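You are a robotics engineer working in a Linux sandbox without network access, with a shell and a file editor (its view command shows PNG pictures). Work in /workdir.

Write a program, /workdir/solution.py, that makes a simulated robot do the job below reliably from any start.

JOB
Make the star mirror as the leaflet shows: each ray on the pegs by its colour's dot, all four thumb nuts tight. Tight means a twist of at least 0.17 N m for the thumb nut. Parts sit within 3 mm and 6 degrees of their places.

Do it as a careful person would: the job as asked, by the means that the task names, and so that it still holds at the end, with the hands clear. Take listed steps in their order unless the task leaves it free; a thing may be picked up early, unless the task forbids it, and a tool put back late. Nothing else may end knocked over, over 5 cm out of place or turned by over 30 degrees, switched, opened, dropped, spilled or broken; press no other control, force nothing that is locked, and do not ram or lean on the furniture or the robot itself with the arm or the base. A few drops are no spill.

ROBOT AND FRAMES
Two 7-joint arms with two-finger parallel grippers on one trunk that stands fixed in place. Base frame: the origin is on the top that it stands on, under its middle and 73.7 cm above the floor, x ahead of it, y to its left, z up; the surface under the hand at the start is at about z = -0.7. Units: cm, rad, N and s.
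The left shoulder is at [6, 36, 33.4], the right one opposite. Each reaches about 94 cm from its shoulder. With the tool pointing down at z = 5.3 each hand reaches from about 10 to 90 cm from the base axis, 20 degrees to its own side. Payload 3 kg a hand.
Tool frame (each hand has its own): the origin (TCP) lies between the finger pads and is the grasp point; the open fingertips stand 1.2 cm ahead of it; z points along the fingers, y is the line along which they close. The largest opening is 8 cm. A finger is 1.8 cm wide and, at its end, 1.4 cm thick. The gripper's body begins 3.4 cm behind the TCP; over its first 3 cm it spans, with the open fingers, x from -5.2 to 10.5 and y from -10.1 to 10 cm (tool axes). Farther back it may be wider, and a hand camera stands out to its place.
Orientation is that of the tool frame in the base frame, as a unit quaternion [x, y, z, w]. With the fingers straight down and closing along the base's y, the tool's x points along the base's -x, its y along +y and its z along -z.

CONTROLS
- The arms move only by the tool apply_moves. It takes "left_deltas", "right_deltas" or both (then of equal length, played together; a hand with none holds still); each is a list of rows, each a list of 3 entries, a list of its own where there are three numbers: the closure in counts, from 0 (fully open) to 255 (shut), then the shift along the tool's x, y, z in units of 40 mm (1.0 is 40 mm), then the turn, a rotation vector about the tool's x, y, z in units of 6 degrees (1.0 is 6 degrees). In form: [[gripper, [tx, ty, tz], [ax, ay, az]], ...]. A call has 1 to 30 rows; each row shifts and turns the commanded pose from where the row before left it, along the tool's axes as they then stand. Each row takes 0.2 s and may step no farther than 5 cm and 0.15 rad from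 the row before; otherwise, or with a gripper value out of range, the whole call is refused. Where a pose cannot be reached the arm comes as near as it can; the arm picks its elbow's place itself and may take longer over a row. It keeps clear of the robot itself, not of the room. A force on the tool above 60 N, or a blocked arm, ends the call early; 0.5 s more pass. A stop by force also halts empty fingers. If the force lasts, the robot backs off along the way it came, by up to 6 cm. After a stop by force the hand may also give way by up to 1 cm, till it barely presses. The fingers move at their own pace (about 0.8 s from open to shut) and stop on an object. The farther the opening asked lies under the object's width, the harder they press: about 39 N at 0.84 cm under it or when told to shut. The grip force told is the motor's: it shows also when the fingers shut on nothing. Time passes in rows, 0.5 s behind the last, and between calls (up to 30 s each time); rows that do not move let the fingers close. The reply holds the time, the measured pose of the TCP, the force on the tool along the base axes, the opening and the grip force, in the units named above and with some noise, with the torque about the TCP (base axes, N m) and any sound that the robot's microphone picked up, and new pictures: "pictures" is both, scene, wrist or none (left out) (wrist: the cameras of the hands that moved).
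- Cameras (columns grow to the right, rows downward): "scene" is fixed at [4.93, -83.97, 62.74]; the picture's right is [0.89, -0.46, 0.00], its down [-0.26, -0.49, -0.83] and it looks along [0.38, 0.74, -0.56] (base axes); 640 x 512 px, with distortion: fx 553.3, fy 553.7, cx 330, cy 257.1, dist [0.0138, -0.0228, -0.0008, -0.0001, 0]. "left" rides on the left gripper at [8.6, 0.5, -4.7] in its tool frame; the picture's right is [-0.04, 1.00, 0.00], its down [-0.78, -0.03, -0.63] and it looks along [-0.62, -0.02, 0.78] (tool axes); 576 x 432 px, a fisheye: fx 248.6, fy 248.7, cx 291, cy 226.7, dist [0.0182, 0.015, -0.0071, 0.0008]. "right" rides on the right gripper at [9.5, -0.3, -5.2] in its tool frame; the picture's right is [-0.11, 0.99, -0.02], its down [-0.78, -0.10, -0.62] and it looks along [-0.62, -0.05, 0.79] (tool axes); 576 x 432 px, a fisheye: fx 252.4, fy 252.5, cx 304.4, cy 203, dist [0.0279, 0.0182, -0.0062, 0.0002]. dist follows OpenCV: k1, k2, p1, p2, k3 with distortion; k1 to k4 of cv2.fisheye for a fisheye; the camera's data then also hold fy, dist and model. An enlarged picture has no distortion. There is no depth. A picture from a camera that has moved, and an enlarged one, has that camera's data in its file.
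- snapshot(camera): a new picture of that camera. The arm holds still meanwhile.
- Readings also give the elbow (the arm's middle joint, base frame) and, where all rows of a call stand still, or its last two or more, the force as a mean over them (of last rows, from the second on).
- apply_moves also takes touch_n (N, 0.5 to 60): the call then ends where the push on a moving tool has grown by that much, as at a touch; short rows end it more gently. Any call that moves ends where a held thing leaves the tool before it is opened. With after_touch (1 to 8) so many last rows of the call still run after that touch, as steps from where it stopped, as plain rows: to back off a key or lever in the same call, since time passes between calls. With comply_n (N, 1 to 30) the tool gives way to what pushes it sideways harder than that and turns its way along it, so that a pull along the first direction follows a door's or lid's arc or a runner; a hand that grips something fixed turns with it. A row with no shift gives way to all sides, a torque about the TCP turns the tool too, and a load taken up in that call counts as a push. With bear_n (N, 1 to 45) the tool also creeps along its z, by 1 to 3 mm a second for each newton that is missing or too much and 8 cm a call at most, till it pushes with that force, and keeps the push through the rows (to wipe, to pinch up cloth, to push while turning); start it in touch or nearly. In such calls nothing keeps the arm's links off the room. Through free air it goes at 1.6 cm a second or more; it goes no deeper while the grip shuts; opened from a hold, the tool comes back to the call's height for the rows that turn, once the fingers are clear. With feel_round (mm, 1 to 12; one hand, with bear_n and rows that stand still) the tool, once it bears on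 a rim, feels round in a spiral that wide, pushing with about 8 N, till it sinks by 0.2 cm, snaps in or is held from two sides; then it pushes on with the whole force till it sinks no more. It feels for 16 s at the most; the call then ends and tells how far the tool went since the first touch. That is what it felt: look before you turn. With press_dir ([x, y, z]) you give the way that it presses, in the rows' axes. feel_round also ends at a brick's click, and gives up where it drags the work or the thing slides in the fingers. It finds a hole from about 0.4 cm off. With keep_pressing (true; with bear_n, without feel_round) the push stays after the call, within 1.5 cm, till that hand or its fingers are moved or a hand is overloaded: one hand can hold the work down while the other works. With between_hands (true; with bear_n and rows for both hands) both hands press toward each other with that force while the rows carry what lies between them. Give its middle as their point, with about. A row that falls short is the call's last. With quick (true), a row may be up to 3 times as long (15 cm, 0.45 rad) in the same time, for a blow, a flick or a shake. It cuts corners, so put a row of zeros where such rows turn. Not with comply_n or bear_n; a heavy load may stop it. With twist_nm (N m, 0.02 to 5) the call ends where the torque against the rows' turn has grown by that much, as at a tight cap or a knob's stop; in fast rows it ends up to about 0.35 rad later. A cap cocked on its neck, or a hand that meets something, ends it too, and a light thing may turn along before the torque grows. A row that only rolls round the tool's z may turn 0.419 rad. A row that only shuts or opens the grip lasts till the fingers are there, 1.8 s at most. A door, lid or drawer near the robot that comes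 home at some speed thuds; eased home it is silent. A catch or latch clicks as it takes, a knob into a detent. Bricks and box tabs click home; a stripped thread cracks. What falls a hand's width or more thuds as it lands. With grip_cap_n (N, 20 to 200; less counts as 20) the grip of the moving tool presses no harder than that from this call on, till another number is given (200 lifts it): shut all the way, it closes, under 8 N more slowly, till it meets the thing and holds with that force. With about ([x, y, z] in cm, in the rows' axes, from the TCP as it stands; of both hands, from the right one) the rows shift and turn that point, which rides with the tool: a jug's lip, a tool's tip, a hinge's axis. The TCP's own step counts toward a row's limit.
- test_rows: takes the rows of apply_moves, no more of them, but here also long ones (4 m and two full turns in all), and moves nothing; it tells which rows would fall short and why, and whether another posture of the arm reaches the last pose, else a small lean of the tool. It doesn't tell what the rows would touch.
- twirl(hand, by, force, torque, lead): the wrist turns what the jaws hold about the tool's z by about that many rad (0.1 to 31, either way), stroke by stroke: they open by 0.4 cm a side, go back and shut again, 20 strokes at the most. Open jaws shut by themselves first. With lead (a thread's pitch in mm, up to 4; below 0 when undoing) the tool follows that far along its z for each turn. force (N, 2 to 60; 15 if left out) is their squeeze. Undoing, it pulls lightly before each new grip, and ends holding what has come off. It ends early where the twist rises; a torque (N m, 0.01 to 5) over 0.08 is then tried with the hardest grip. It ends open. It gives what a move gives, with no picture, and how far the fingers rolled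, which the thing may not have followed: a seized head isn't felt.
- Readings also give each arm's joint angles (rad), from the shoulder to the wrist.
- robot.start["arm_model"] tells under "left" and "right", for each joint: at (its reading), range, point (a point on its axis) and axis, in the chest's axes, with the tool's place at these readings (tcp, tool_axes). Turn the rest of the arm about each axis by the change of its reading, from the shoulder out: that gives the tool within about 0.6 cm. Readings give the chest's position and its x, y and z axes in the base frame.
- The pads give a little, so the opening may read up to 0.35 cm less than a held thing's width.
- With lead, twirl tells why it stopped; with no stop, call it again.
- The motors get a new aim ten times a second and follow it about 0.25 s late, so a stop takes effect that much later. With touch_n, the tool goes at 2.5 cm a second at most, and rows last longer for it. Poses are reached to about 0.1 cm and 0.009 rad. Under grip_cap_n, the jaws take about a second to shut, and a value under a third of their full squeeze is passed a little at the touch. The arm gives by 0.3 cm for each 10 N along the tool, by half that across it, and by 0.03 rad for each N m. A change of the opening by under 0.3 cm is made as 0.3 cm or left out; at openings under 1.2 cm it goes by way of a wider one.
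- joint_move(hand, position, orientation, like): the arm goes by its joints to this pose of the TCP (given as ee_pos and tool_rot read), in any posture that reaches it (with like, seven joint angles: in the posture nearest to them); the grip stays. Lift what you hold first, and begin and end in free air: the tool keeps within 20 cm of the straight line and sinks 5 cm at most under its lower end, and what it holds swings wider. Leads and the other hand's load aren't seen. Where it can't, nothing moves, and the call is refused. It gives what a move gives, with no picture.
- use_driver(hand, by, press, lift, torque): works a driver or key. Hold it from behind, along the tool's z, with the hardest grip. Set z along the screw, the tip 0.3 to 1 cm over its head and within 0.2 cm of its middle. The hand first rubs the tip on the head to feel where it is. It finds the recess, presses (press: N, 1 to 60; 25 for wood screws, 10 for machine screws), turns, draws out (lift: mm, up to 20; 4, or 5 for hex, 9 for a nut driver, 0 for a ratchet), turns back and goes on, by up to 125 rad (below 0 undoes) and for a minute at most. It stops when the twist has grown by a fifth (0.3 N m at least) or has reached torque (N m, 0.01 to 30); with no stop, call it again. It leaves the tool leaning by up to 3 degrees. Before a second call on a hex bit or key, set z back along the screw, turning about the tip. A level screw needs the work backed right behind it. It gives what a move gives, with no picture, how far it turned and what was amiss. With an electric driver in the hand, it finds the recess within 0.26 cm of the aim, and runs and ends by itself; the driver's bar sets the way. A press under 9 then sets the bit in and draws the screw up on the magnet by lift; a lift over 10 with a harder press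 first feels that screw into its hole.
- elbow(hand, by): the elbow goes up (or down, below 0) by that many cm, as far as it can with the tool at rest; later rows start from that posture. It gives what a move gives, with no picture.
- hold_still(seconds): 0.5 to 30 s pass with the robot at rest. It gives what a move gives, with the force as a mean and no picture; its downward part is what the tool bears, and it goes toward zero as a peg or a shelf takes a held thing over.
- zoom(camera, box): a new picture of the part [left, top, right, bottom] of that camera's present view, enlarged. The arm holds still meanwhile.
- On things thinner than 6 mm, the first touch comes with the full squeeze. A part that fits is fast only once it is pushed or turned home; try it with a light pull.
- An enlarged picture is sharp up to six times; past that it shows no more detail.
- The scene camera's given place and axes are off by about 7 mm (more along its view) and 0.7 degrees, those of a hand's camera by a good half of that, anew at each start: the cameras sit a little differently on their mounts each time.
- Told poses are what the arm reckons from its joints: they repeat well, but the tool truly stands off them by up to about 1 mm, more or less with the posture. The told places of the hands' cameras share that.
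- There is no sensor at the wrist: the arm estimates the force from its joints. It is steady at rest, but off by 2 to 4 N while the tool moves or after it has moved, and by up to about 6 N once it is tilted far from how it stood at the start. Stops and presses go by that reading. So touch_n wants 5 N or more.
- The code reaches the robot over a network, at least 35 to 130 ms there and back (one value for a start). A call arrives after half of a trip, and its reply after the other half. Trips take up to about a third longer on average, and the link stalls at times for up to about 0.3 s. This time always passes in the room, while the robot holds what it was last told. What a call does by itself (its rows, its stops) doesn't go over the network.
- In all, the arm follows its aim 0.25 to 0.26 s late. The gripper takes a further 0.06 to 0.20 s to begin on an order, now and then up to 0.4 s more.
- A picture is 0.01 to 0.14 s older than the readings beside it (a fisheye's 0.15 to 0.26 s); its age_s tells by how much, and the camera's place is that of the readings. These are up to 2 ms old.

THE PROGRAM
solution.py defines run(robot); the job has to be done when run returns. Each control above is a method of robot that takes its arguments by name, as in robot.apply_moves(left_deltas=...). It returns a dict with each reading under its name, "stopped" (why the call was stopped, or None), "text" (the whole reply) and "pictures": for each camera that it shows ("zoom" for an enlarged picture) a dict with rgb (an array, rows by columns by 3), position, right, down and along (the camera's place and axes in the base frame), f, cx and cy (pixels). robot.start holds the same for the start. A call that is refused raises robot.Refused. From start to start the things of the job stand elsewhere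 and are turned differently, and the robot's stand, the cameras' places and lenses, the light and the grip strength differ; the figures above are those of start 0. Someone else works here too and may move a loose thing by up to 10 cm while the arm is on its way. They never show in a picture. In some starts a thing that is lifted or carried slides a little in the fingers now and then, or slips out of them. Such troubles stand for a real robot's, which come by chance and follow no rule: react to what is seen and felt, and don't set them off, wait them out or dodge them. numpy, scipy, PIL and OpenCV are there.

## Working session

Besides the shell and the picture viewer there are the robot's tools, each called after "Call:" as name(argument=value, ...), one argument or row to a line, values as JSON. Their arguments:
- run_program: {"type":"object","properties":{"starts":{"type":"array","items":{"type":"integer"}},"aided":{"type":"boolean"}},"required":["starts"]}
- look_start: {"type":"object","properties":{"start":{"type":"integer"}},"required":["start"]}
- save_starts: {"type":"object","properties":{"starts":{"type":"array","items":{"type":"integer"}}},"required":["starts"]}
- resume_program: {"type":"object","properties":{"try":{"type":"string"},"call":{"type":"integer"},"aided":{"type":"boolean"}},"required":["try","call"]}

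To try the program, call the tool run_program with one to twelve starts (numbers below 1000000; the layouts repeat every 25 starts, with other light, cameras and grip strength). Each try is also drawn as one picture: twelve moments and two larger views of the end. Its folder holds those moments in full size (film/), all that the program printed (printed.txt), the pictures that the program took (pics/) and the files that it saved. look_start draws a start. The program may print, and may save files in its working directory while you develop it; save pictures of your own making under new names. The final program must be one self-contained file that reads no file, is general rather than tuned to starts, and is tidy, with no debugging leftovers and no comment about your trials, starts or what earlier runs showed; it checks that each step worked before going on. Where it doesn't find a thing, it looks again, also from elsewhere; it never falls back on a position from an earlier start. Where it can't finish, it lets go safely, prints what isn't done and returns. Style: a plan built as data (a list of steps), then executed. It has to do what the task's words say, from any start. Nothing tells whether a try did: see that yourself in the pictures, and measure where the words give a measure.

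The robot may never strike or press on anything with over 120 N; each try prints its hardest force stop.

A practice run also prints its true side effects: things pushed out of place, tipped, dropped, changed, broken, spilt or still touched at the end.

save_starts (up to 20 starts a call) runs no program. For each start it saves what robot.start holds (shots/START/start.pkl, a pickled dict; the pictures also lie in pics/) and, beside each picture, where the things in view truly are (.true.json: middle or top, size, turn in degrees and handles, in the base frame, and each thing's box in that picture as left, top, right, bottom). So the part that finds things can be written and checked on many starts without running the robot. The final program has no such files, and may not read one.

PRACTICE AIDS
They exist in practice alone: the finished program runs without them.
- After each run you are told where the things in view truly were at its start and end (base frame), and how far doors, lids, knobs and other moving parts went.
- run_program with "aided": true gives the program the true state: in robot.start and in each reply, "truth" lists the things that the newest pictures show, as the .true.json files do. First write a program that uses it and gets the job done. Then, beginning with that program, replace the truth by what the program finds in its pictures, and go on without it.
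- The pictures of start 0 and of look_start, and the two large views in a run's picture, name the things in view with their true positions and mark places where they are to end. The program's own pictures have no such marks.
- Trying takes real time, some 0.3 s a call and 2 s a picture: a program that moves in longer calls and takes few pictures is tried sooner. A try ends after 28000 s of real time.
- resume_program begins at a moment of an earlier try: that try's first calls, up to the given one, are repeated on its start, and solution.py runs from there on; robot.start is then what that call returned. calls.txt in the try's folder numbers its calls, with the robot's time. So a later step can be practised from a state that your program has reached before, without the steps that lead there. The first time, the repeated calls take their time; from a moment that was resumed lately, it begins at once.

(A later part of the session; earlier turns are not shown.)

```bash
cd /workdir && ls && cat build.sh && wc -l src/*.py dev.py x1.py && cat src/a_head.py src/b_kin.py src/c_body.py
```

```text
__pycache__
a.png
build.sh
collect.py
data.py
dev.py
dump.py
dump2.py
ed.py
geo.py
k.py
lg.sh
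lib0.py
lib1.py
m.png
mirror.png
mont.py
nut.png
o1.txt
pics
prep.py
ray.png
ring.png
runs
shots
solution.py
src
start0
strap.png
t1.py
t10.py
t11.py
t12.py
t13.py
t2.py
t3.py
t4.py
t5.py
t6.py
t7.py
t8.py
t9.py
top.py
x1.py
#!/bin/bash
# usage: build.sh [extra files]
cat src/*.py > k.py
cat k.py "$@" > solution.py
python3 -m py_compile solution.py
  100 src/a_head.py
   97 src/b_kin.py
  223 src/c_body.py
  128 src/d_shape.py
   99 src/e_kit.py
  137 src/f_vision.py
  155 src/g_find.py
  172 src/h_bench.py
  154 src/i_work.py
   66 dev.py
   28 x1.py
 1359 total
"""Assembles the star mirror: rays, hanger strap, mirror, clamp ring and four thumb nuts.

Lengths are in cm and angles in rad. A pose is a 4 x 4 matrix in the base frame.
"""
import copy
import itertools
from dataclasses import dataclass, field, replace

import cv2
import numpy as np
from scipy import ndimage
from scipy.optimize import least_squares
from scipy.spatial.transform import Rotation

HANDS = ("left", "right")
UP = np.array([0.0, 0.0, 1.0])
DEG = np.pi / 180


class Trouble(Exception):
    """A step did not work out as planned."""


# ---------------------------------------------------------------- poses

def spin(axis, angle):
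    """Rotation matrices about a coordinate axis (0, 1, 2), for one angle or many."""
    angle = np.asarray(angle, float)
    i, j = (axis + 1) % 3, (axis + 2) % 3
    out = np.zeros(angle.shape + (3, 3))
    out[..., axis, axis] = 1
    out[..., i, i] = out[..., j, j] = np.cos(angle)
    out[..., j, i] = np.sin(angle)
    out[..., i, j] = -out[..., j, i]
    return out


def pose(place=(0, 0, 0), axes=np.eye(3)):
    out = np.eye(4)
    out[:3, :3], out[:3, 3] = axes, place
    return out


def flat(place, yaw=0.0):
    return pose(place, spin(2, yaw))


def inverse(frame):
    return pose(-frame[:3, :3].T @ frame[:3, 3], frame[:3, :3].T)


def apply(frame, points):
    return np.asarray(points, float) @ frame[:3, :3].T + frame[:3, 3]


def shifted(frame, by):
    return pose(frame[:3, 3] + by, frame[:3, :3])


def nudge(six):
    """The pose made of a shift and a rotation vector."""
    return pose(six[:3], Rotation.from_rotvec(six[3:6]).as_matrix())


def gap(a, b):
    """The shift and rotation vector, in the axes of a, that take a to b."""
    step = inverse(a) @ b
    return np.r_[step[:3, 3], Rotation.from_matrix(step[:3, :3]).as_rotvec()]


def yaw_of(frame):
    return np.arctan2(frame[1, 0], frame[0, 0])


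def tilt_of(frame):
    return np.arccos(np.clip(frame[2, 2], -1, 1))


def wrap(angle, period=2 * np.pi):
    return (angle + period / 2) % period - period / 2


def norm(vectors):
    return np.linalg.norm(vectors, axis=-1)


def unit(vectors):
    return vectors / (norm(vectors)[..., None] + 1e-12)


def polar(radius, angle, z=0.0):
    radius, angle, z = np.broadcast_arrays(radius, angle, z)
    return np.stack([radius * np.cos(angle), radius * np.sin(angle), z], -1)


def pointing_down(place, yaw=0.0, lean=0.0):
    """A tool pose. At yaw 0 the camera is on the robot's side; a lean over 0 raises the camera."""
    return pose(place, spin(2, yaw) @ spin(1, np.pi + lean))


# ---------------------------------------------------------------- the arms' geometry

# Balls that cover an arm: link (7 is the tool), place in that link's frame, radius.
BALLS = np.array(
    [(0, 0, y, 0, 6.0) for y in (-7, 0, 7)]
    + [(0, 0, y, -8, 6.0) for y in (-4, 4)]
    + [(1, 0, y, z, 6.0) for y, z in ((-4, 8), (4, 8), (0, 15), (0, 22))]
    + [(3, 0, y, 0, 5.8) for y in (-5.5, 5.5)]
    + [(3, -8.25, 0, z, 5.8) for z in (6, 13, 19)]
    + [(4, 0, y, z, r) for s in (-1, 1) for y, z, r in ((7 * s, -13, 3.5), (9 * s, -7, 3.5), (7 * s, 0, 5.2))]
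    + [(5, 0, 0, 0, 5.0)]
    + [(5, -8.8, 0, z, 4.7) for z in (-3.5, 2, 7)]
    + [(7, 0, y, -5.8, 2.4) for y in np.linspace(-8, 8, 7)]
    + [(7, 0, y, -9.0, 3.1) for y in np.linspace(-7.4, 7.4, 5)]
    + [(7, -3.2, 0, -8.1, 2.4), (7, 5, 0, -8.5, 2.0), (7, 9.8, 0, -6.0, 2.3)])
LINK, RADIUS = BALLS[:, 0].astype(int), BALLS[:, 4]


class Arm:
    """Kinematics of one arm; the left one's joints count mirrored."""

    def __init__(self, model, chest):
        point, axis = np.array(model["point"]), np.array(model["axis"])
        self.shoulder = point[0] + chest
        self.sign = np.where(np.arange(7) % 2, 1, np.sign(axis[0, 2]))
        self.low, self.high = np.array(model["range"]).T
        crank = norm(point[3] - point[2])
        self.upper = np.array([crank, 0, norm(point[2] - point[1])])
        self.fore = np.array([-crank, 0, abs((point[4] - point[3]) @ axis[4])])
        hand = np.array(model["tcp"]) - point[5]
        self.hand = np.array([-norm(np.cross(hand, axis[6])), 0, abs(hand @ axis[6])])

    def links(self, joints):
        """Axes and origins of the seven links and the tool, for rows of joint angles."""
        joints = np.atleast_2d(joints) * self.sign
        axes, origin, out = np.eye(3), np.tile(self.shoulder, (len(joints), 1)), []
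        for k in range(7):
            if k in (3, 4):
                origin = origin + axes @ (self.upper if k == 3 else self.fore)
            axes = axes @ spin(1 if k % 2 else 2, joints[:, k])
            out.append((axes, origin))
        out.append((axes, origin + out[5][0] @ self.hand))
        return np.stack([a for a, _ in out], 1), np.stack([o for _, o in out], 1)

    def tool(self, joints):
        axes, origins = self.links(joints)
        return pose(origins[0, 7], axes[0, 7])

    def balls(self, joints):
        axes, origins = self.links(joints)
        return np.einsum("nbij,bj->nbi", axes[:, LINK], BALLS[:, 1:4]) + origins[:, LINK]

    def slack(self, joints):
        """How far each joint is from the nearer end of its range."""
        return np.minimum(joints - self.low, self.high - joints)

    def postures(self, tool, step=0.04):
        """The joint angles that reach a tool pose, sampled along the last joint."""
        q7 = np.arange(self.low[6], self.high[6], step) * self.sign[6]
        axes6 = tool[:3, :3] @ spin(2, -q7)
        back = self.shoulder - tool[:3, 3] + axes6 @ self.hand
        a, b = norm(self.upper), norm(self.fore)
        bend = (norm(back) ** 2 - a * a - b * b) / (2 * a * b)
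        q4 = np.arccos(np.clip(bend, -1, 1)) + np.arcsin(self.upper[0] / a) - np.arcsin(self.fore[0] / b)
        v = -(spin(1, -q4) @ self.upper + self.fore)
        u = np.einsum("nij,ni->nj", axes6, back)
        sine = -u[:, 1] / v[:, 0]
        real = (np.abs(bend) < 1) & (np.abs(sine) < 1)
        q7, q4, axes6, u, v, sine = (x[real] for x in (q7, q4, axes6, u, v, sine))
        found = []
        for q5 in (np.arcsin(sine), wrap(np.pi - np.arcsin(sine))):
            q6 = np.arctan2(v[:, 0] * np.cos(q5), v[:, 2]) - np.arctan2(u[:, 0], u[:, 2])
            q6 = wrap(q6 - 1) + 1
            m = axes6 @ spin(1, -q6) @ spin(2, -q5) @ spin(1, -q4)
            for s in (1, -1):
                q1 = np.arctan2(s * m[:, 1, 2], s * m[:, 0, 2])
                q3 = np.arctan2(s * m[:, 2, 1], -s * m[:, 2, 0])
                q2 = s * np.arccos(np.clip(m[:, 2, 2], -1, 1))
                found.append(np.stack([q1, q2, q3, q4, q5, q6, q7], 1) * self.sign)
        found = np.concatenate(found)
        return found[self.slack(found).min(1) > 0]

    def follow(self, joints, places, axes):
        """Moves each posture as little as possible onto a tool pose; also tells which got there."""
        joints = np.array(np.atleast_2d(joints), float)
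        for _ in range(7):
            link_axes, origins = self.links(joints)
            turn = Rotation.from_matrix(axes @ link_axes[:, 7].transpose(0, 2, 1)).as_rotvec()
            miss = np.c_[(places - origins[:, 7]) / 40, turn]
            about = link_axes[:, np.arange(7), :, [2, 1, 2, 1, 2, 1, 2]].transpose(1, 0, 2) * self.sign[:, None]
            rates = np.concatenate([np.cross(about, origins[:, 7:] - origins[:, :7]) / 40, about], 2)
            square = rates.transpose(0, 2, 1) @ rates + 1e-4 * np.eye(6)
            step = (rates @ np.linalg.solve(square, miss[..., None]))[..., 0]
            joints += step / np.maximum(1, np.abs(step).max(1, keepdims=True) / 0.4)
        return joints, norm(miss) < 2e-3


# ---------------------------------------------------------------- moving

TIP = 1.2           # from the TCP to the fingertips
FINGER_WIDTH, FINGER_DEPTH = 1.8, 1.4
TABLE = -0.7        # about where the table top is
TOUCH = 6           # N; the push that counts as a touch
STILL = [0.0, 0.0, 0.0]
LOOKOUT_SHIFTS = ((0, 0, 0), (-5, 9, -6), (4, -9, -4))


class Body:
    """Moves both arms and keeps them clear of each other and of the room."""

    def __init__(self, robot):
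        self.robot = robot
        self.now = dict(robot.start)
        chest = np.array(self.now["chest position"])
        self.arms = {hand: Arm(self.now["arm_model"][hand], chest) for hand in HANDS}
        self.aim = {hand: self.tool(hand) for hand in HANDS}
        self.closure = dict.fromkeys(HANDS, 0)
        self.load = {hand: np.zeros((0, 3)) for hand in HANDS}
        self.room, self.rested = None, True
        self.random = np.random.default_rng(0)

    def call(self, name, **arguments):
        reply = getattr(self.robot, name)(**arguments)
        self.now.update(reply)
        self.rested = name in ("hold_still", "snapshot", "zoom")
        return reply

    def tool(self, hand):
        return pose(self.now[hand + "_ee_pos"], Rotation.from_quat(self.now[hand + "_tool_rot"]).as_matrix())

    def joints(self, hand):
        return np.array(self.now[hand + "_joint angles"])

    def width(self, hand):
        return self.now[hand + "_width"]

    def force(self, hand):
        return np.array(self.now[hand + "_ft_force"])

    def clearance(self, hand, joints):
        """The room that each posture leaves beyond the safety margins; below 0 is too close."""
        arm, other = self.arms[hand], HANDS[hand == "left"]
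        balls = arm.balls(joints)
        outer, upper = LINK >= 4, LINK <= 1

        def from_post(centre, radius, top):
            return np.hypot(norm(balls[..., :2] - centre), np.maximum(balls[..., 2] - top, 0)) - radius

        def from_balls(mine, centres, radii):
            return (norm(mine[:, :, None] - centres[:, None]) - radii).min(2)

        own = np.minimum(from_post(arm.shoulder[:2], 9.6, 33), from_post(arm.shoulder[:2] - (7, 0), 12.5, 4))
        own[:, upper] = np.inf
        own[:, outer] = np.minimum(own[:, outer], from_balls(balls[:, outer], balls[:, upper], RADIUS[upper] + 2))
        gaps = [own, from_post((0, 0), 8, 90), from_post(self.arms[other].shoulder[:2], 10, 33),
                from_balls(balls, self.arms[other].balls(self.joints(other)), RADIUS + 3)]
        if self.room is not None:
            x, y, z = np.moveaxis(apply(inverse(self.room), balls), -1, 0)
            leaflet = np.maximum.reduce([0.82 * (15.5 - x) + 0.57 * (z + 1.5), np.abs(y) - 29, z - 30])
            work = np.hypot(np.maximum(np.hypot(x, y) - 5.5, 0), np.maximum(z - 2.3, 0)) - 0.4
            gaps += [leaflet, 34 - x, 58 - y, RADIUS + 3 * (np.minimum(z - 1.0, work) - RADIUS)]
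        return (np.minimum.reduce(gaps) - RADIUS).min(1)

    def stances(self, hand, way, count=4):
        """Good postures for the first pose of a way, from which the arm can follow all of it.

        Returns (cost, joints) pairs, the best first.
        """
        arm = self.arms[hand]
        first = arm.postures(way[0])
        first = first[(arm.slack(first).min(1) > 0.04) & (np.abs(first[:, [0, 2]]).max(1) < 2.3)]
        first = first[::len(first) // 90 + 1]
        joints, room, slack = first, np.full(len(first), np.inf), np.full(first.shape, np.inf)
        for tool in way:
            if not len(first):
                return []
            joints, reached = arm.follow(joints, tool[:3, 3], tool[:3, :3])
            room, slack = np.minimum(room, self.clearance(hand, joints)), np.minimum(slack, arm.slack(joints))
            keep = reached & (room > 0) & (slack.min(1) > 0.04) & (joints[:, 3] > 0.75)
            first, joints, room, slack = first[keep], joints[keep], room[keep], slack[keep]
        cost = (np.maximum(0, 3 - room) + 6 * np.maximum(0, 0.3 - slack).sum(1) + first[:, 2] ** 2
                + 0.4 * np.abs(first[:, 4]) + 3 * np.maximum(0, 1.3 - first[:, 3])
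                + 0.1 * np.abs(first - self.joints(hand)).sum(1))
        best = []
        for k in np.argsort(cost):
            if len(best) < count and all(np.abs(first[k] - taken).max() > 0.3 for _, taken in best):
                best.append((cost[k], first[k]))
        return best

    def tip_corners(self, hand):
        reach = self.width(hand) / 2 + FINGER_DEPTH
        return np.array([(x * FINGER_WIDTH / 2, y * reach, TIP) for x in (-1, 1) for y in (-1, 1)])

    def fingertips(self, hand):
        return apply(self.tool(hand), self.tip_corners(hand))

    def lowest(self, hand, joints):
        """The height of the lowest point of the fingers and of what they hold."""
        axes, origins = self.arms[hand].links(joints)
        return origins[:, 7, 2] + (axes[:, 7, 2] @ np.vstack([self.tip_corners(hand), self.load[hand]]).T).min(1)

    def passable(self, hand, start, end, floor, room, ceiling=np.inf):
        between = np.linspace(start, end, int(np.abs(end - start).max() / 0.06) + 2)
        low = self.lowest(hand, between)
        return floor <= low.min() and low.max() <= ceiling and self.clearance(hand, between).min() >= room

    def levelled(self, hand, start, end, lift, scatter):
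        """Postures from start to end that keep the tool's height and attitude even."""
        arm = self.arms[hand]
        share = np.linspace(0, 1, int(np.abs(end - start).max() / 0.45) + 4)[:, None]
        joints = start + share * (end - start) + np.sin(np.pi * share) * self.random.normal(0, scatter, 7)
        axes, places = (x[:, 7] for x in arm.links(joints))
        places[:, 2] = places[0, 2] + share[:, 0] * (places[-1, 2] - places[0, 2]) + lift
        places[:, :2] += unit(places[:, :2] - arm.shoulder[:2]) * self.random.uniform(-0.3, 1) * lift
        wanted = unit(axes[0, :, 2] + share * (axes[-1, :, 2] - axes[0, :, 2]))
        axes = Rotation.from_rotvec(np.cross(axes[:, :, 2], wanted)).as_matrix() @ axes
        joints = np.clip(arm.follow(joints, places, axes)[0], arm.low + 0.05, arm.high - 0.05)
        return [start, *joints[1:-1], end]

    def route(self, hand, end, tries):
        """A few postures that lead to the given one through free air, or None."""
        start = self.joints(hand)
        ends = np.array([start, end])
        heights = self.lowest(hand, ends)
        floor = min(heights.min() - 0.5, TABLE + (5.5 if self.room is not None else 30))
        room = min(0, self.clearance(hand, ends).min() - 0.1)
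        for k in tries:
            lift = min(1.5 * k, 22) * self.random.uniform(0.3, 1)
            way, kept, at = self.levelled(hand, start, end, lift, min(0.02 * k, 0.5)), [], 0
            while at is not None and at < len(way) - 1:
                at = next((j for j in range(len(way) - 1, at, -1)
                           if self.passable(hand, way[at], way[j], floor, room, heights.max() + lift + 2.5)), None)
                kept.append(at)
            if at is not None:
                return [way[j] for j in kept]
        return None

    def swing(self, hand, joints):
        tool = self.arms[hand].tool(joints)
        reply = self.call("joint_move", hand=hand, position=tool[:3, 3].tolist(), like=joints.tolist(),
                          orientation=Rotation.from_matrix(tool[:3, :3]).as_quat().tolist())
        self.aim[hand] = self.tool(hand) if reply["stopped"] else tool
        if reply["stopped"]:
            raise Trouble(reply["stopped"])

    def travel(self, hand, way):
        """Takes the hand to the first pose of a way, in a posture that suits the rest of it."""
        stances = self.stances(hand, way)
        for tries, (_, end) in itertools.product((range(20), range(10, 50)), stances):
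            route = self.route(hand, end, tries)
            try:
                for joints in route or []:
                    self.swing(hand, joints)
            except self.robot.Refused:
                continue
            if route:
                return
        raise Trouble(f"the {hand} arm finds no clear way to {np.round(way[0][:3, 3])}")

    def rows(self, hand, goal, step):
        start = self.aim[hand]
        whole = gap(start, goal)
        count = int(max(norm(whole[:3]) / step, norm(whole[3:]) / 0.1)) + 1
        marks = [start @ nudge(whole * k / count) for k in range(count + 1)]
        steps = [gap(a, b) for a, b in zip(marks, marks[1:])]
        return [[self.closure[hand], (s[:3] / 4).tolist(), (s[3:] / (6 * DEG)).tolist()] for s in steps]

    def slide(self, hand, goal, step=1.5, touch=None):
        """Moves the tool in a straight line. With touch (N), tells whether it met something."""
        start, rows = self.aim[hand], self.rows(hand, goal, step)
        options = {"touch_n": touch} if touch else {}
        for k in range(0, len(rows), 30):
            stopped = self.call("apply_moves", **{hand + "_deltas": rows[k:k + 30]}, **options)["stopped"]
            if stopped:
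                whole, done = gap(start, goal), gap(start, self.tool(hand))
                self.aim[hand] = start @ nudge(whole * (done @ whole) / (whole @ whole + 1e-9))
                if touch and "as was asked" in stopped:
                    return True
                raise Trouble(stopped)
        short = norm(gap(goal, self.tool(hand))[:3]) > (1.0 if touch else 0.5)
        self.aim[hand] = self.tool(hand) if short else goal
        if short:
            raise Trouble(f"the {hand} arm fell short of {np.round(goal[:3, 3], 1)}")
        return False

    def settle(self, hand, goal):
        """Brings the tool as near to a pose in free air as the motors' steps allow.

        Returns the pose that had to be commanded for that.
        """
        self.slide(hand, goal)
        for _ in range(4):
            miss = goal[:3, 3] - self.tool(hand)[:3, 3]
            far = np.abs(miss) > (0.055, 0.055, 0.1)
            if not far.any():
                break
            self.slide(hand, shifted(self.aim[hand], far * (miss - 0.025 * np.sign(miss))))
        return self.aim[hand]

    def wait(self, hand, count=1, **options):
        return self.call("apply_moves", **{hand + "_deltas": [[self.closure[hand], STILL, STILL]] * count}, **options)

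    def rest(self, hand):
        """Lets the arm come to rest, since a picture is a little older than the readings."""
        if not self.rested:
            self.wait(hand)

    def open_to(self, hand, width, **options):
        closure = int(round(np.clip(255 * (1 - width / 8), 0, 255)))
        if closure != self.closure[hand] or abs(self.width(hand) - width) > 0.2:
            self.closure[hand] = closure
            self.wait(hand, **options)

    def lookout(self, hand, shift=(0, 0, 0)):
        """Parks a hand high up with its camera facing the table."""
        place = np.array([39, 0.8 * self.arms[hand].shoulder[1], 45]) + shift
        if norm(self.tool(hand)[:3, 3] - place) > 1:
            self.travel(hand, [pointing_down(place, 0, 30 * DEG)])
```

```bash
cd /workdir && cat src/d_shape.py src/e_kit.py src/f_vision.py
```

```text
# ---------------------------------------------------------------- shapes

def disc(radius, centre=(0, 0)):
    return lambda p: norm(p - centre[:2]) - radius


def stick(start, end, radius):
    start, run = np.array(start, float), np.subtract(end, start)
    return lambda p: norm(p - start - np.clip((p - start) @ run / (run @ run), 0, 1)[..., None] * run) - radius


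def polygon(sides, radius):
    """A regular polygon with a corner on the x axis."""
    pitch = 2 * np.pi / sides
    return lambda p: (norm(p) * np.cos(np.arctan2(p[..., 1], p[..., 0]) % pitch - pitch / 2)
                      - radius * np.cos(pitch / 2))


def beyond(x, side):
    return lambda p: side * (x - p[..., 0])


def joined(*outlines):
    return lambda p: np.minimum.reduce([outline(p) for outline in outlines])


def without(outline, *cuts):
    return lambda p: np.maximum.reduce([outline(p)] + [-cut(p) for cut in cuts])


def trace(outline, low, high, spacing):
    """Points on an outline (a signed distance function) and their outward normals."""
    def slope(p):
        return unit(np.stack([outline(p + d) - outline(p - d) for d in 1e-4 * np.eye(2)], -1))

    axes = [np.arange(a - spacing, b + spacing, spacing) for a, b in zip(low, high)]
    points = np.stack(np.meshgrid(*axes), -1).reshape(-1, 2)
    points = points[np.abs(outline(points)) < spacing / 2]
    points -= outline(points)[:, None] * slope(points)
    normals = slope(points)
    along = 0.03 * normals[:, ::-1] * (1, -1)
    smooth = np.abs([outline(points + along), outline(points - along)]).max(0) < 0.005
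    return points[smooth], normals[smooth]


def box_span(starts, ways, low, high):
    """Where rays enter and leave a box."""
    ways = np.where(np.abs(ways) < 1e-9, 1e-9, ways)
    a, b = (low - starts) / ways, (high - starts) / ways
    return np.maximum(np.minimum(a, b).max(-1), 0), np.maximum(a, b).min(-1)


class Shape:
    """A solid made of flat layers (bottom, top, outline), with marks (outlines) on its top."""

    def __init__(self, low, high, layers, marks=(), spacing=0.12, traced=None):
        self.low = np.array([*low, min(layer[0] for layer in layers)])
        self.high = np.array([*high, max(layer[1] for layer in layers)])
        self.cell = max(self.high[0] - self.low[0], 3) / 1100
        grid = np.stack(np.meshgrid(*[np.arange(a, b + self.cell, self.cell) for a, b in zip(low, high)],
                                    indexing="ij"), -1)
        self.under, self.over = np.full(grid.shape[:2], np.inf), np.full(grid.shape[:2], -np.inf)
        for bottom, top, outline in layers:
            inside = outline(grid) < 0
            self.under[inside] = np.minimum(self.under[inside], bottom)
            self.over[inside] = np.maximum(self.over[inside], top)
        edges = []
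        for bottom, top, outline in layers[:traced]:
            points, normals = (np.pad(x, ((0, 0), (0, 1))) for x in trace(outline, low, high, spacing))
            for z, side in ((top, 1), (bottom, -1)):
                at, across = points + z * UP, 0.025 * (normals - side * UP)
                sharp = ~self.holds(at + across) & ~self.holds(at - across)
                edges.append(np.c_[at, normals, np.full((len(at), 2), (side, 0))][sharp])
        for outline in marks:
            points, normals = (np.pad(x, ((0, 0), (0, 1))) for x in trace(outline, low, high, spacing))
            edges.append(np.c_[points + self.high[2] * UP, normals, np.ones((len(points), 2))])
        edges = np.concatenate(edges)
        self.points, self.normals, self.sides, self.marked = edges[:, :3], edges[:, 3:6], edges[:, 6], edges[:, 7] > 0

    def scaled(self, by):
        other = copy.copy(self)
        for name in ("low", "high", "cell", "under", "over", "points"):
            setattr(other, name, getattr(self, name) * by)
        return other

    @property
    def middle(self):
        return (self.low + self.high) / 2

    @property
    def radius(self):
        return (self.high[0] - self.low[0]) / 2

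    def cells(self, points):
        index = np.rint((points[..., :2] - self.low[:2]) / self.cell).astype(int)
        return tuple(np.moveaxis(np.clip(index, 0, np.array(self.over.shape) - 1), -1, 0))

    def holds(self, points):
        cells = self.cells(points)
        return (self.under[cells] < points[..., 2]) & (points[..., 2] < self.over[cells])

    def stops(self, starts, ways, length=np.inf):
        """Which rays run into the solid."""
        enter, leave = box_span(starts, ways, self.low, self.high)
        leave = np.minimum(leave, length)
        hit = enter < leave
        steps = enter[hit, None] + (leave - enter)[hit, None] * np.linspace(0.05, 1, 24) ** 1.5
        hit[hit] = self.holds(starts[hit, None] + steps[..., None] * ways[hit, None]).any(1)
        return hit

    def face(self):
        """Points spread over the upper side."""
        i, j = (60 * k for k in np.nonzero(self.over[::60, ::60] > -np.inf))
        return np.c_[self.low[0] + i * self.cell, self.low[1] + j * self.cell, self.over[i, j] + 0.01]

    def facing(self, eye):
        """The edge points that an eye sees, their normals, points just outside them, and their fades.

        A fade is 1 where the solid's colour ends at the edge, -1 where it begins, else 0.
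        """
        beside = self.points + 1.5 * self.cell * (self.normals + self.sides[:, None] * UP)
        ways = eye - beside
        clear = ~self.stops(beside, ways)
        rim = ((ways * self.normals).sum(1) > 0) != (ways[:, 2] * self.sides > 0)
        rim &= ~self.stops(beside, -ways)
        return self.points[clear], self.normals[clear], beside[clear], np.where(self.marked, -1, rim)[clear]


# ---------------------------------------------------------------- the kit
# Nominal sizes; the kit's true scale is measured on the backboard.

STUD_CIRCLE, STUD_HEIGHT, PEG_HEIGHT = 4.4, 2.1, 0.9
RAY_SEAT, STRAP_PEG, RAY_DOT, STRAP_DOT = 7.4, 9.0, 9.5, 10.2
PLY, RING_HEIGHT, MIRROR_HEIGHT, NUT_HEIGHT, BOARD_HEIGHT, MAT_HEIGHT = 0.38, 0.6, 1.62, 1.3, 0.9, 0.9
ROUND = 3600
RAY_ANGLES = (np.arange(8) + 0.5) * np.pi / 4
STUD_ANGLES = np.arange(4) * np.pi / 2


def board_shape():
    """The backboard's face is at height 0 and its x axis points at the brown dot."""
    dots = joined(disc(0.395, (STRAP_DOT, 0)), *[disc(0.44, p) for p in polar(RAY_DOT, RAY_ANGLES)])
    return Shape((-11.5, -11.5), (11.5, 11.5), [(-BOARD_HEIGHT, 0, polygon(8, 11.368))],
                 [dots, without(disc(2.708), disc(2.585))], spacing=0.22)


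def ray_shape():
    """The origin is between the two holes and the fork points along x."""
    stem = stick((-3.84, 0), (6.15, 0), 0.666)
    fork = joined(*[stick((1.3, 0), (5.59, y), 0.666) for y in (-2.468, 2.468)])
    return Shape((-4.6, -3.25), (6.9, 3.25),
                 [(0, PLY / 2, without(stem, disc(0.25, (-0.8, 0)), disc(0.25, (0.8, 0)))),
                  (PLY / 2, PLY, joined(without(stem, beyond(-1.45, 1)), without(fork, beyond(1.45, -1))))])


def strap_shape():
    """The origin is at the middle hole and the eye points along x."""
    body = joined(stick((-4.646, 0), (3.9, 0), 0.554), disc(1.2, (3.9, 0)))
    return Shape((-5.3, -1.3), (5.2, 1.3),
                 [(0, PLY, without(body, disc(0.595, (3.9, 0)), disc(0.25), disc(0.295, (-4.6, 0))))])


def ring_shape():
    holes = [disc(0.3, p) for p in polar(STUD_CIRCLE, STUD_ANGLES)]
    return Shape((-5.9, -5.9), (5.9, 5.9), [(0, RING_HEIGHT, without(disc(5.8), disc(2.395), *holes))])


def mirror_shape():
    return Shape((-2.8, -2.8), (2.8, 2.8),
                 [(0, PLY, disc(2.7)), (PLY, MIRROR_HEIGHT, disc(2.1)), (PLY, 1.3, disc(2.3))], [disc(2.04)], traced=1)


def nut_shape():
    return Shape((-1.3, -1.3), (1.3, 1.3),
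                 [(0.4, NUT_HEIGHT, without(polygon(12, 1.252), disc(0.281))), (0, 0.45, disc(0.6))],
                 spacing=0.07, traced=1)


@dataclass
class Grip:
    """A way to hold a part, in the part's frame."""
    place: tuple            # between the fingertips
    yaw: float
    width: float
    highest: float          # the fingertips hold the part up to this height
    cost: float = 0.0

    def tool(self, scale, lean=0.0):
        reach = TIP * np.cos(lean) + FINGER_WIDTH / 2 * abs(np.sin(lean))
        return pointing_down(np.multiply(self.place, scale) + reach * UP, self.yaw, lean)


def both_ways(place, yaw, *rest):
    return [Grip(place, yaw + turn, *rest) for turn in (0, np.pi)]


@dataclass(eq=False)
class Kind:
    name: str
    colour: str
    shape: Shape
    folds: int              # how many times it looks the same in a full turn
    grips: list = ()
    caught: float = 0.0     # within this height over its seat, the pegs or studs are through its holes
    count: int = 1
    glossy: bool = False    # its colour in a picture cannot be relied on

    def scaled(self, by):
        return replace(self, shape=self.shape.scaled(by))


def make_kit():
    ray = ray_shape()
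    ray_grips = both_ways((0.25, 0, -0.25), 0, 1.33, 0.06) + both_ways((-1.85, 0, -0.2), 0, 1.33, 0.18, 2)
    strap_grips = both_ways((-0.5, 0, -0.2), 0, 1.11, 0.18)
    ring_grips = both_ways(polar(4.0, np.pi / 4, 0.05), -np.pi / 4, 3.55, 0.3)
    kinds = [Kind("backboard", "white", board_shape(), 8),
             Kind("pink ray", "pink", ray, 1, ray_grips, 0.55, count=4),
             Kind("teal ray", "teal", ray, 1, ray_grips, 0.55, count=4),
             Kind("hanger strap", "brown", strap_shape(), 1, strap_grips, 0.55),
             Kind("clamp ring", "yellow", ring_shape(), 4, ring_grips, 1.5),
             Kind("mirror", "yellow", mirror_shape(), ROUND, [Grip((0, 0, 0.55), 0, 4.6, 1.0)], 0.25, glossy=True),
             Kind("thumb nut", "yellow", nut_shape(), 12, [Grip((0, 0, 0.5), np.pi / 12, 2.42, 1.0)], 1.0,
                  count=4, glossy=True)]
    return {kind.name: kind for kind in kinds}


# ---------------------------------------------------------------- seeing

HUES = {"pink": (336, 22), "teal": (186, 26), "brown": (22, 16), "yellow": (43, 19)}


class View:
    """A hand camera's picture, with the poses of the camera and of the tool that carries it."""

    def __init__(self, picture, camera, width):
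        self.rgb = picture["rgb"].astype(np.float32)
        self.focal = np.array([picture["f"], picture.get("fy", picture["f"])])
        self.centre = np.array([picture["cx"], picture["cy"]]) - 0.5
        self.fisheye = picture.get("dist")
        self.camera, self.width = camera, width
        self.tool = camera.told(picture) @ inverse(camera.told_mount)
        self.soft = cv2.GaussianBlur(self.rgb, (0, 0), 0.7)
        self.tints = {}

    @property
    def frame(self):
        return self.tool @ self.camera.mount

    def pixels(self, seen):
        """Pixels of points given in the camera's axes."""
        if self.fisheye is None:
            return self.centre + self.focal * seen[..., :2] / np.maximum(seen[..., 2:], 0.1)
        angle = np.arctan2(norm(seen[..., :2]), seen[..., 2])
        angle = angle * np.polyval([*self.fisheye[::-1], 1], angle ** 2)
        return self.centre + self.focal * angle[..., None] * unit(seen[..., :2])

    def project(self, points):
        return self.pixels(apply(inverse(self.frame), points))

    def shows(self, pixels, margin=3):
        inside = ((pixels > margin) & (pixels < np.array(self.rgb.shape[1::-1]) - 1 - margin)).all(-1)
        return inside if self.fisheye is None else inside & (norm(pixels - self.centre) < 265)

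    def magnification(self, point):
        """Pixels to the cm, across the line of sight."""
        return norm(self.project(point + 0.1 * self.frame[:3, 0]) - self.project(point)) / 0.1

    @staticmethod
    def sample(image, pixels):
        return cv2.remap(image, np.clip(pixels, -9, 9999).astype(np.float32), None, cv2.INTER_LINEAR,
                         borderMode=cv2.BORDER_REPLICATE)

    def tint(self, colour):
        """How strongly each pixel shows a colour, from 0 to 1."""
        if colour not in self.tints:
            hue, depth, value = cv2.split(cv2.cvtColor(self.soft / self.camera.white + 2, cv2.COLOR_RGB2HSV))
            if colour == "white":
                self.tints[colour] = (1 - depth) * value / np.percentile(value, 98)
            else:
                middle, spread = HUES[colour]
                self.tints[colour] = depth * np.clip((spread + 8 - np.abs(wrap(hue - middle, 360))) / 8, 0, 1)
        return self.tints[colour]

    def behind_hand(self, points):
        """Which points the gripper hides."""
        starts = apply(inverse(self.tool), points)
        ways, half = self.camera.mount[:3, 3] - starts, self.width / 2
        hidden = np.less(*box_span(starts, ways, (-3.3, -10.5, -12), (3.3, 10.5, -3.2)))
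        for side in ((1, 1, 1), (1, -1, 1)):
            for low, high in (((-1.0, half - 0.08, -0.9), (1.0, half + 1.6, TIP + 0.1)),
                              ((-1.2, half + 0.4, -3.4), (1.2, half + 2.9, -0.3))):
                hidden |= np.less(*box_span(starts * side, ways * side, low, high))
        return hidden

    def hides(self, points, others):
        """Which points the gripper or other things, given as (shape, frame) pairs, hide."""
        hidden = self.behind_hand(points)
        for shape, frame in others:
            starts = apply(inverse(frame), points)
            hidden |= shape.stops(starts, apply(inverse(frame), self.frame[:3, 3]) - starts, 1)
        return hidden

    def outline(self, shape, frame, others=()):
        """The edge points of a shape that are in sight: points, pixels, normals and fades."""
        points, normals, beside, fades = shape.facing(apply(inverse(frame), self.frame[:3, 3]))
        pixels, beside = self.project(apply(frame, points)), apply(frame, beside)
        along = self.project(apply(frame, points + 0.01 * np.cross(UP, normals))) - pixels
        across = unit(along[:, ::-1] * (1, -1))
        across *= np.where((across * (self.project(beside) - pixels)).sum(1) < 0, -1, 1)[:, None]
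        clear = self.shows(pixels) & ~self.hides(beside, others)
        return points[clear], pixels[clear], across[clear], fades[clear]

    def edges(self, kind, frame, reach, others=()):
        """Pairs a thing's edge points with the picture's edges up to reach (cm) beside them."""
        points, pixels, across, fades = self.outline(kind.shape, frame, others)
        if not len(points):
            return Edges(self, points, pixels, across, np.zeros(0))
        span = np.clip(reach * self.magnification(apply(frame, kind.shape.middle)), 2.5, 40)
        offsets = np.arange(-np.ceil(span) - 3, np.ceil(span) + 3.1, 0.5)
        line = pixels[:, None] + offsets[:, None] * across[:, None]
        along = (across[:, ::-1] * (1, -1))[:, None]
        profile = np.mean([self.sample(self.soft, line + k * along) for k in (-2, -1, 0, 1, 2)], 0)
        slope = norm(np.roll(profile, -2, 1) - np.roll(profile, 2, 1))
        strength = slope ** 2 / (slope ** 2 + (4 + 0.06 * profile.max(-1)) ** 2)
        tint = self.sample(self.tint(kind.colour), line)
        fading = fades[:, None] * (np.roll(tint, 5, 1) - np.roll(tint, -5, 1)) / 0.15
        strength *= np.where(fades[:, None], np.clip(fading, 0.45 if kind.glossy else 0.3, 1), 0.8)
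        before, after = np.roll(slope, 1, 1), np.roll(slope, -1, 1)
        strength *= (slope > before) & (slope >= after) & (np.abs(offsets) <= span)
        pick = np.arange(len(points)), np.argmax(strength * np.exp(-(offsets / span) ** 2), 1)
        fine = 0.25 * (after - before)[pick] / np.maximum((2 * slope - before - after)[pick], 1e-6)
        found = pixels + (offsets[pick[1]] + np.clip(fine, -0.3, 0.3))[:, None] * across
        return Edges(self, points, found, across, np.where(strength[pick] > 0.12, strength[pick], 0))


@dataclass
class Edges:
    view: View
    points: np.ndarray
    pixels: np.ndarray
    across: np.ndarray
    weights: np.ndarray

    def misses(self, seen_as, scale=1.0):
        """How many pixels each edge is off, for a pose of the thing in the camera's axes."""
        return ((self.view.pixels(apply(seen_as, self.points * scale)) - self.pixels) * self.across).sum(1)


class Camera:
    """A hand camera, whose told mount and colour cast are corrected on the backboard."""

    def __init__(self, picture, tool):
        self.told_mount = inverse(tool) @ self.told(picture)
        self.mount = self.told_mount
        self.white = np.ones(3, np.float32)
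        self.lens = View(picture, self, 0)

    @staticmethod
    def told(picture):
        axes = np.array([picture["right"], picture["down"], picture["along"]]).T
        return pose(picture["position"], Rotation.from_matrix(axes).as_matrix())
```

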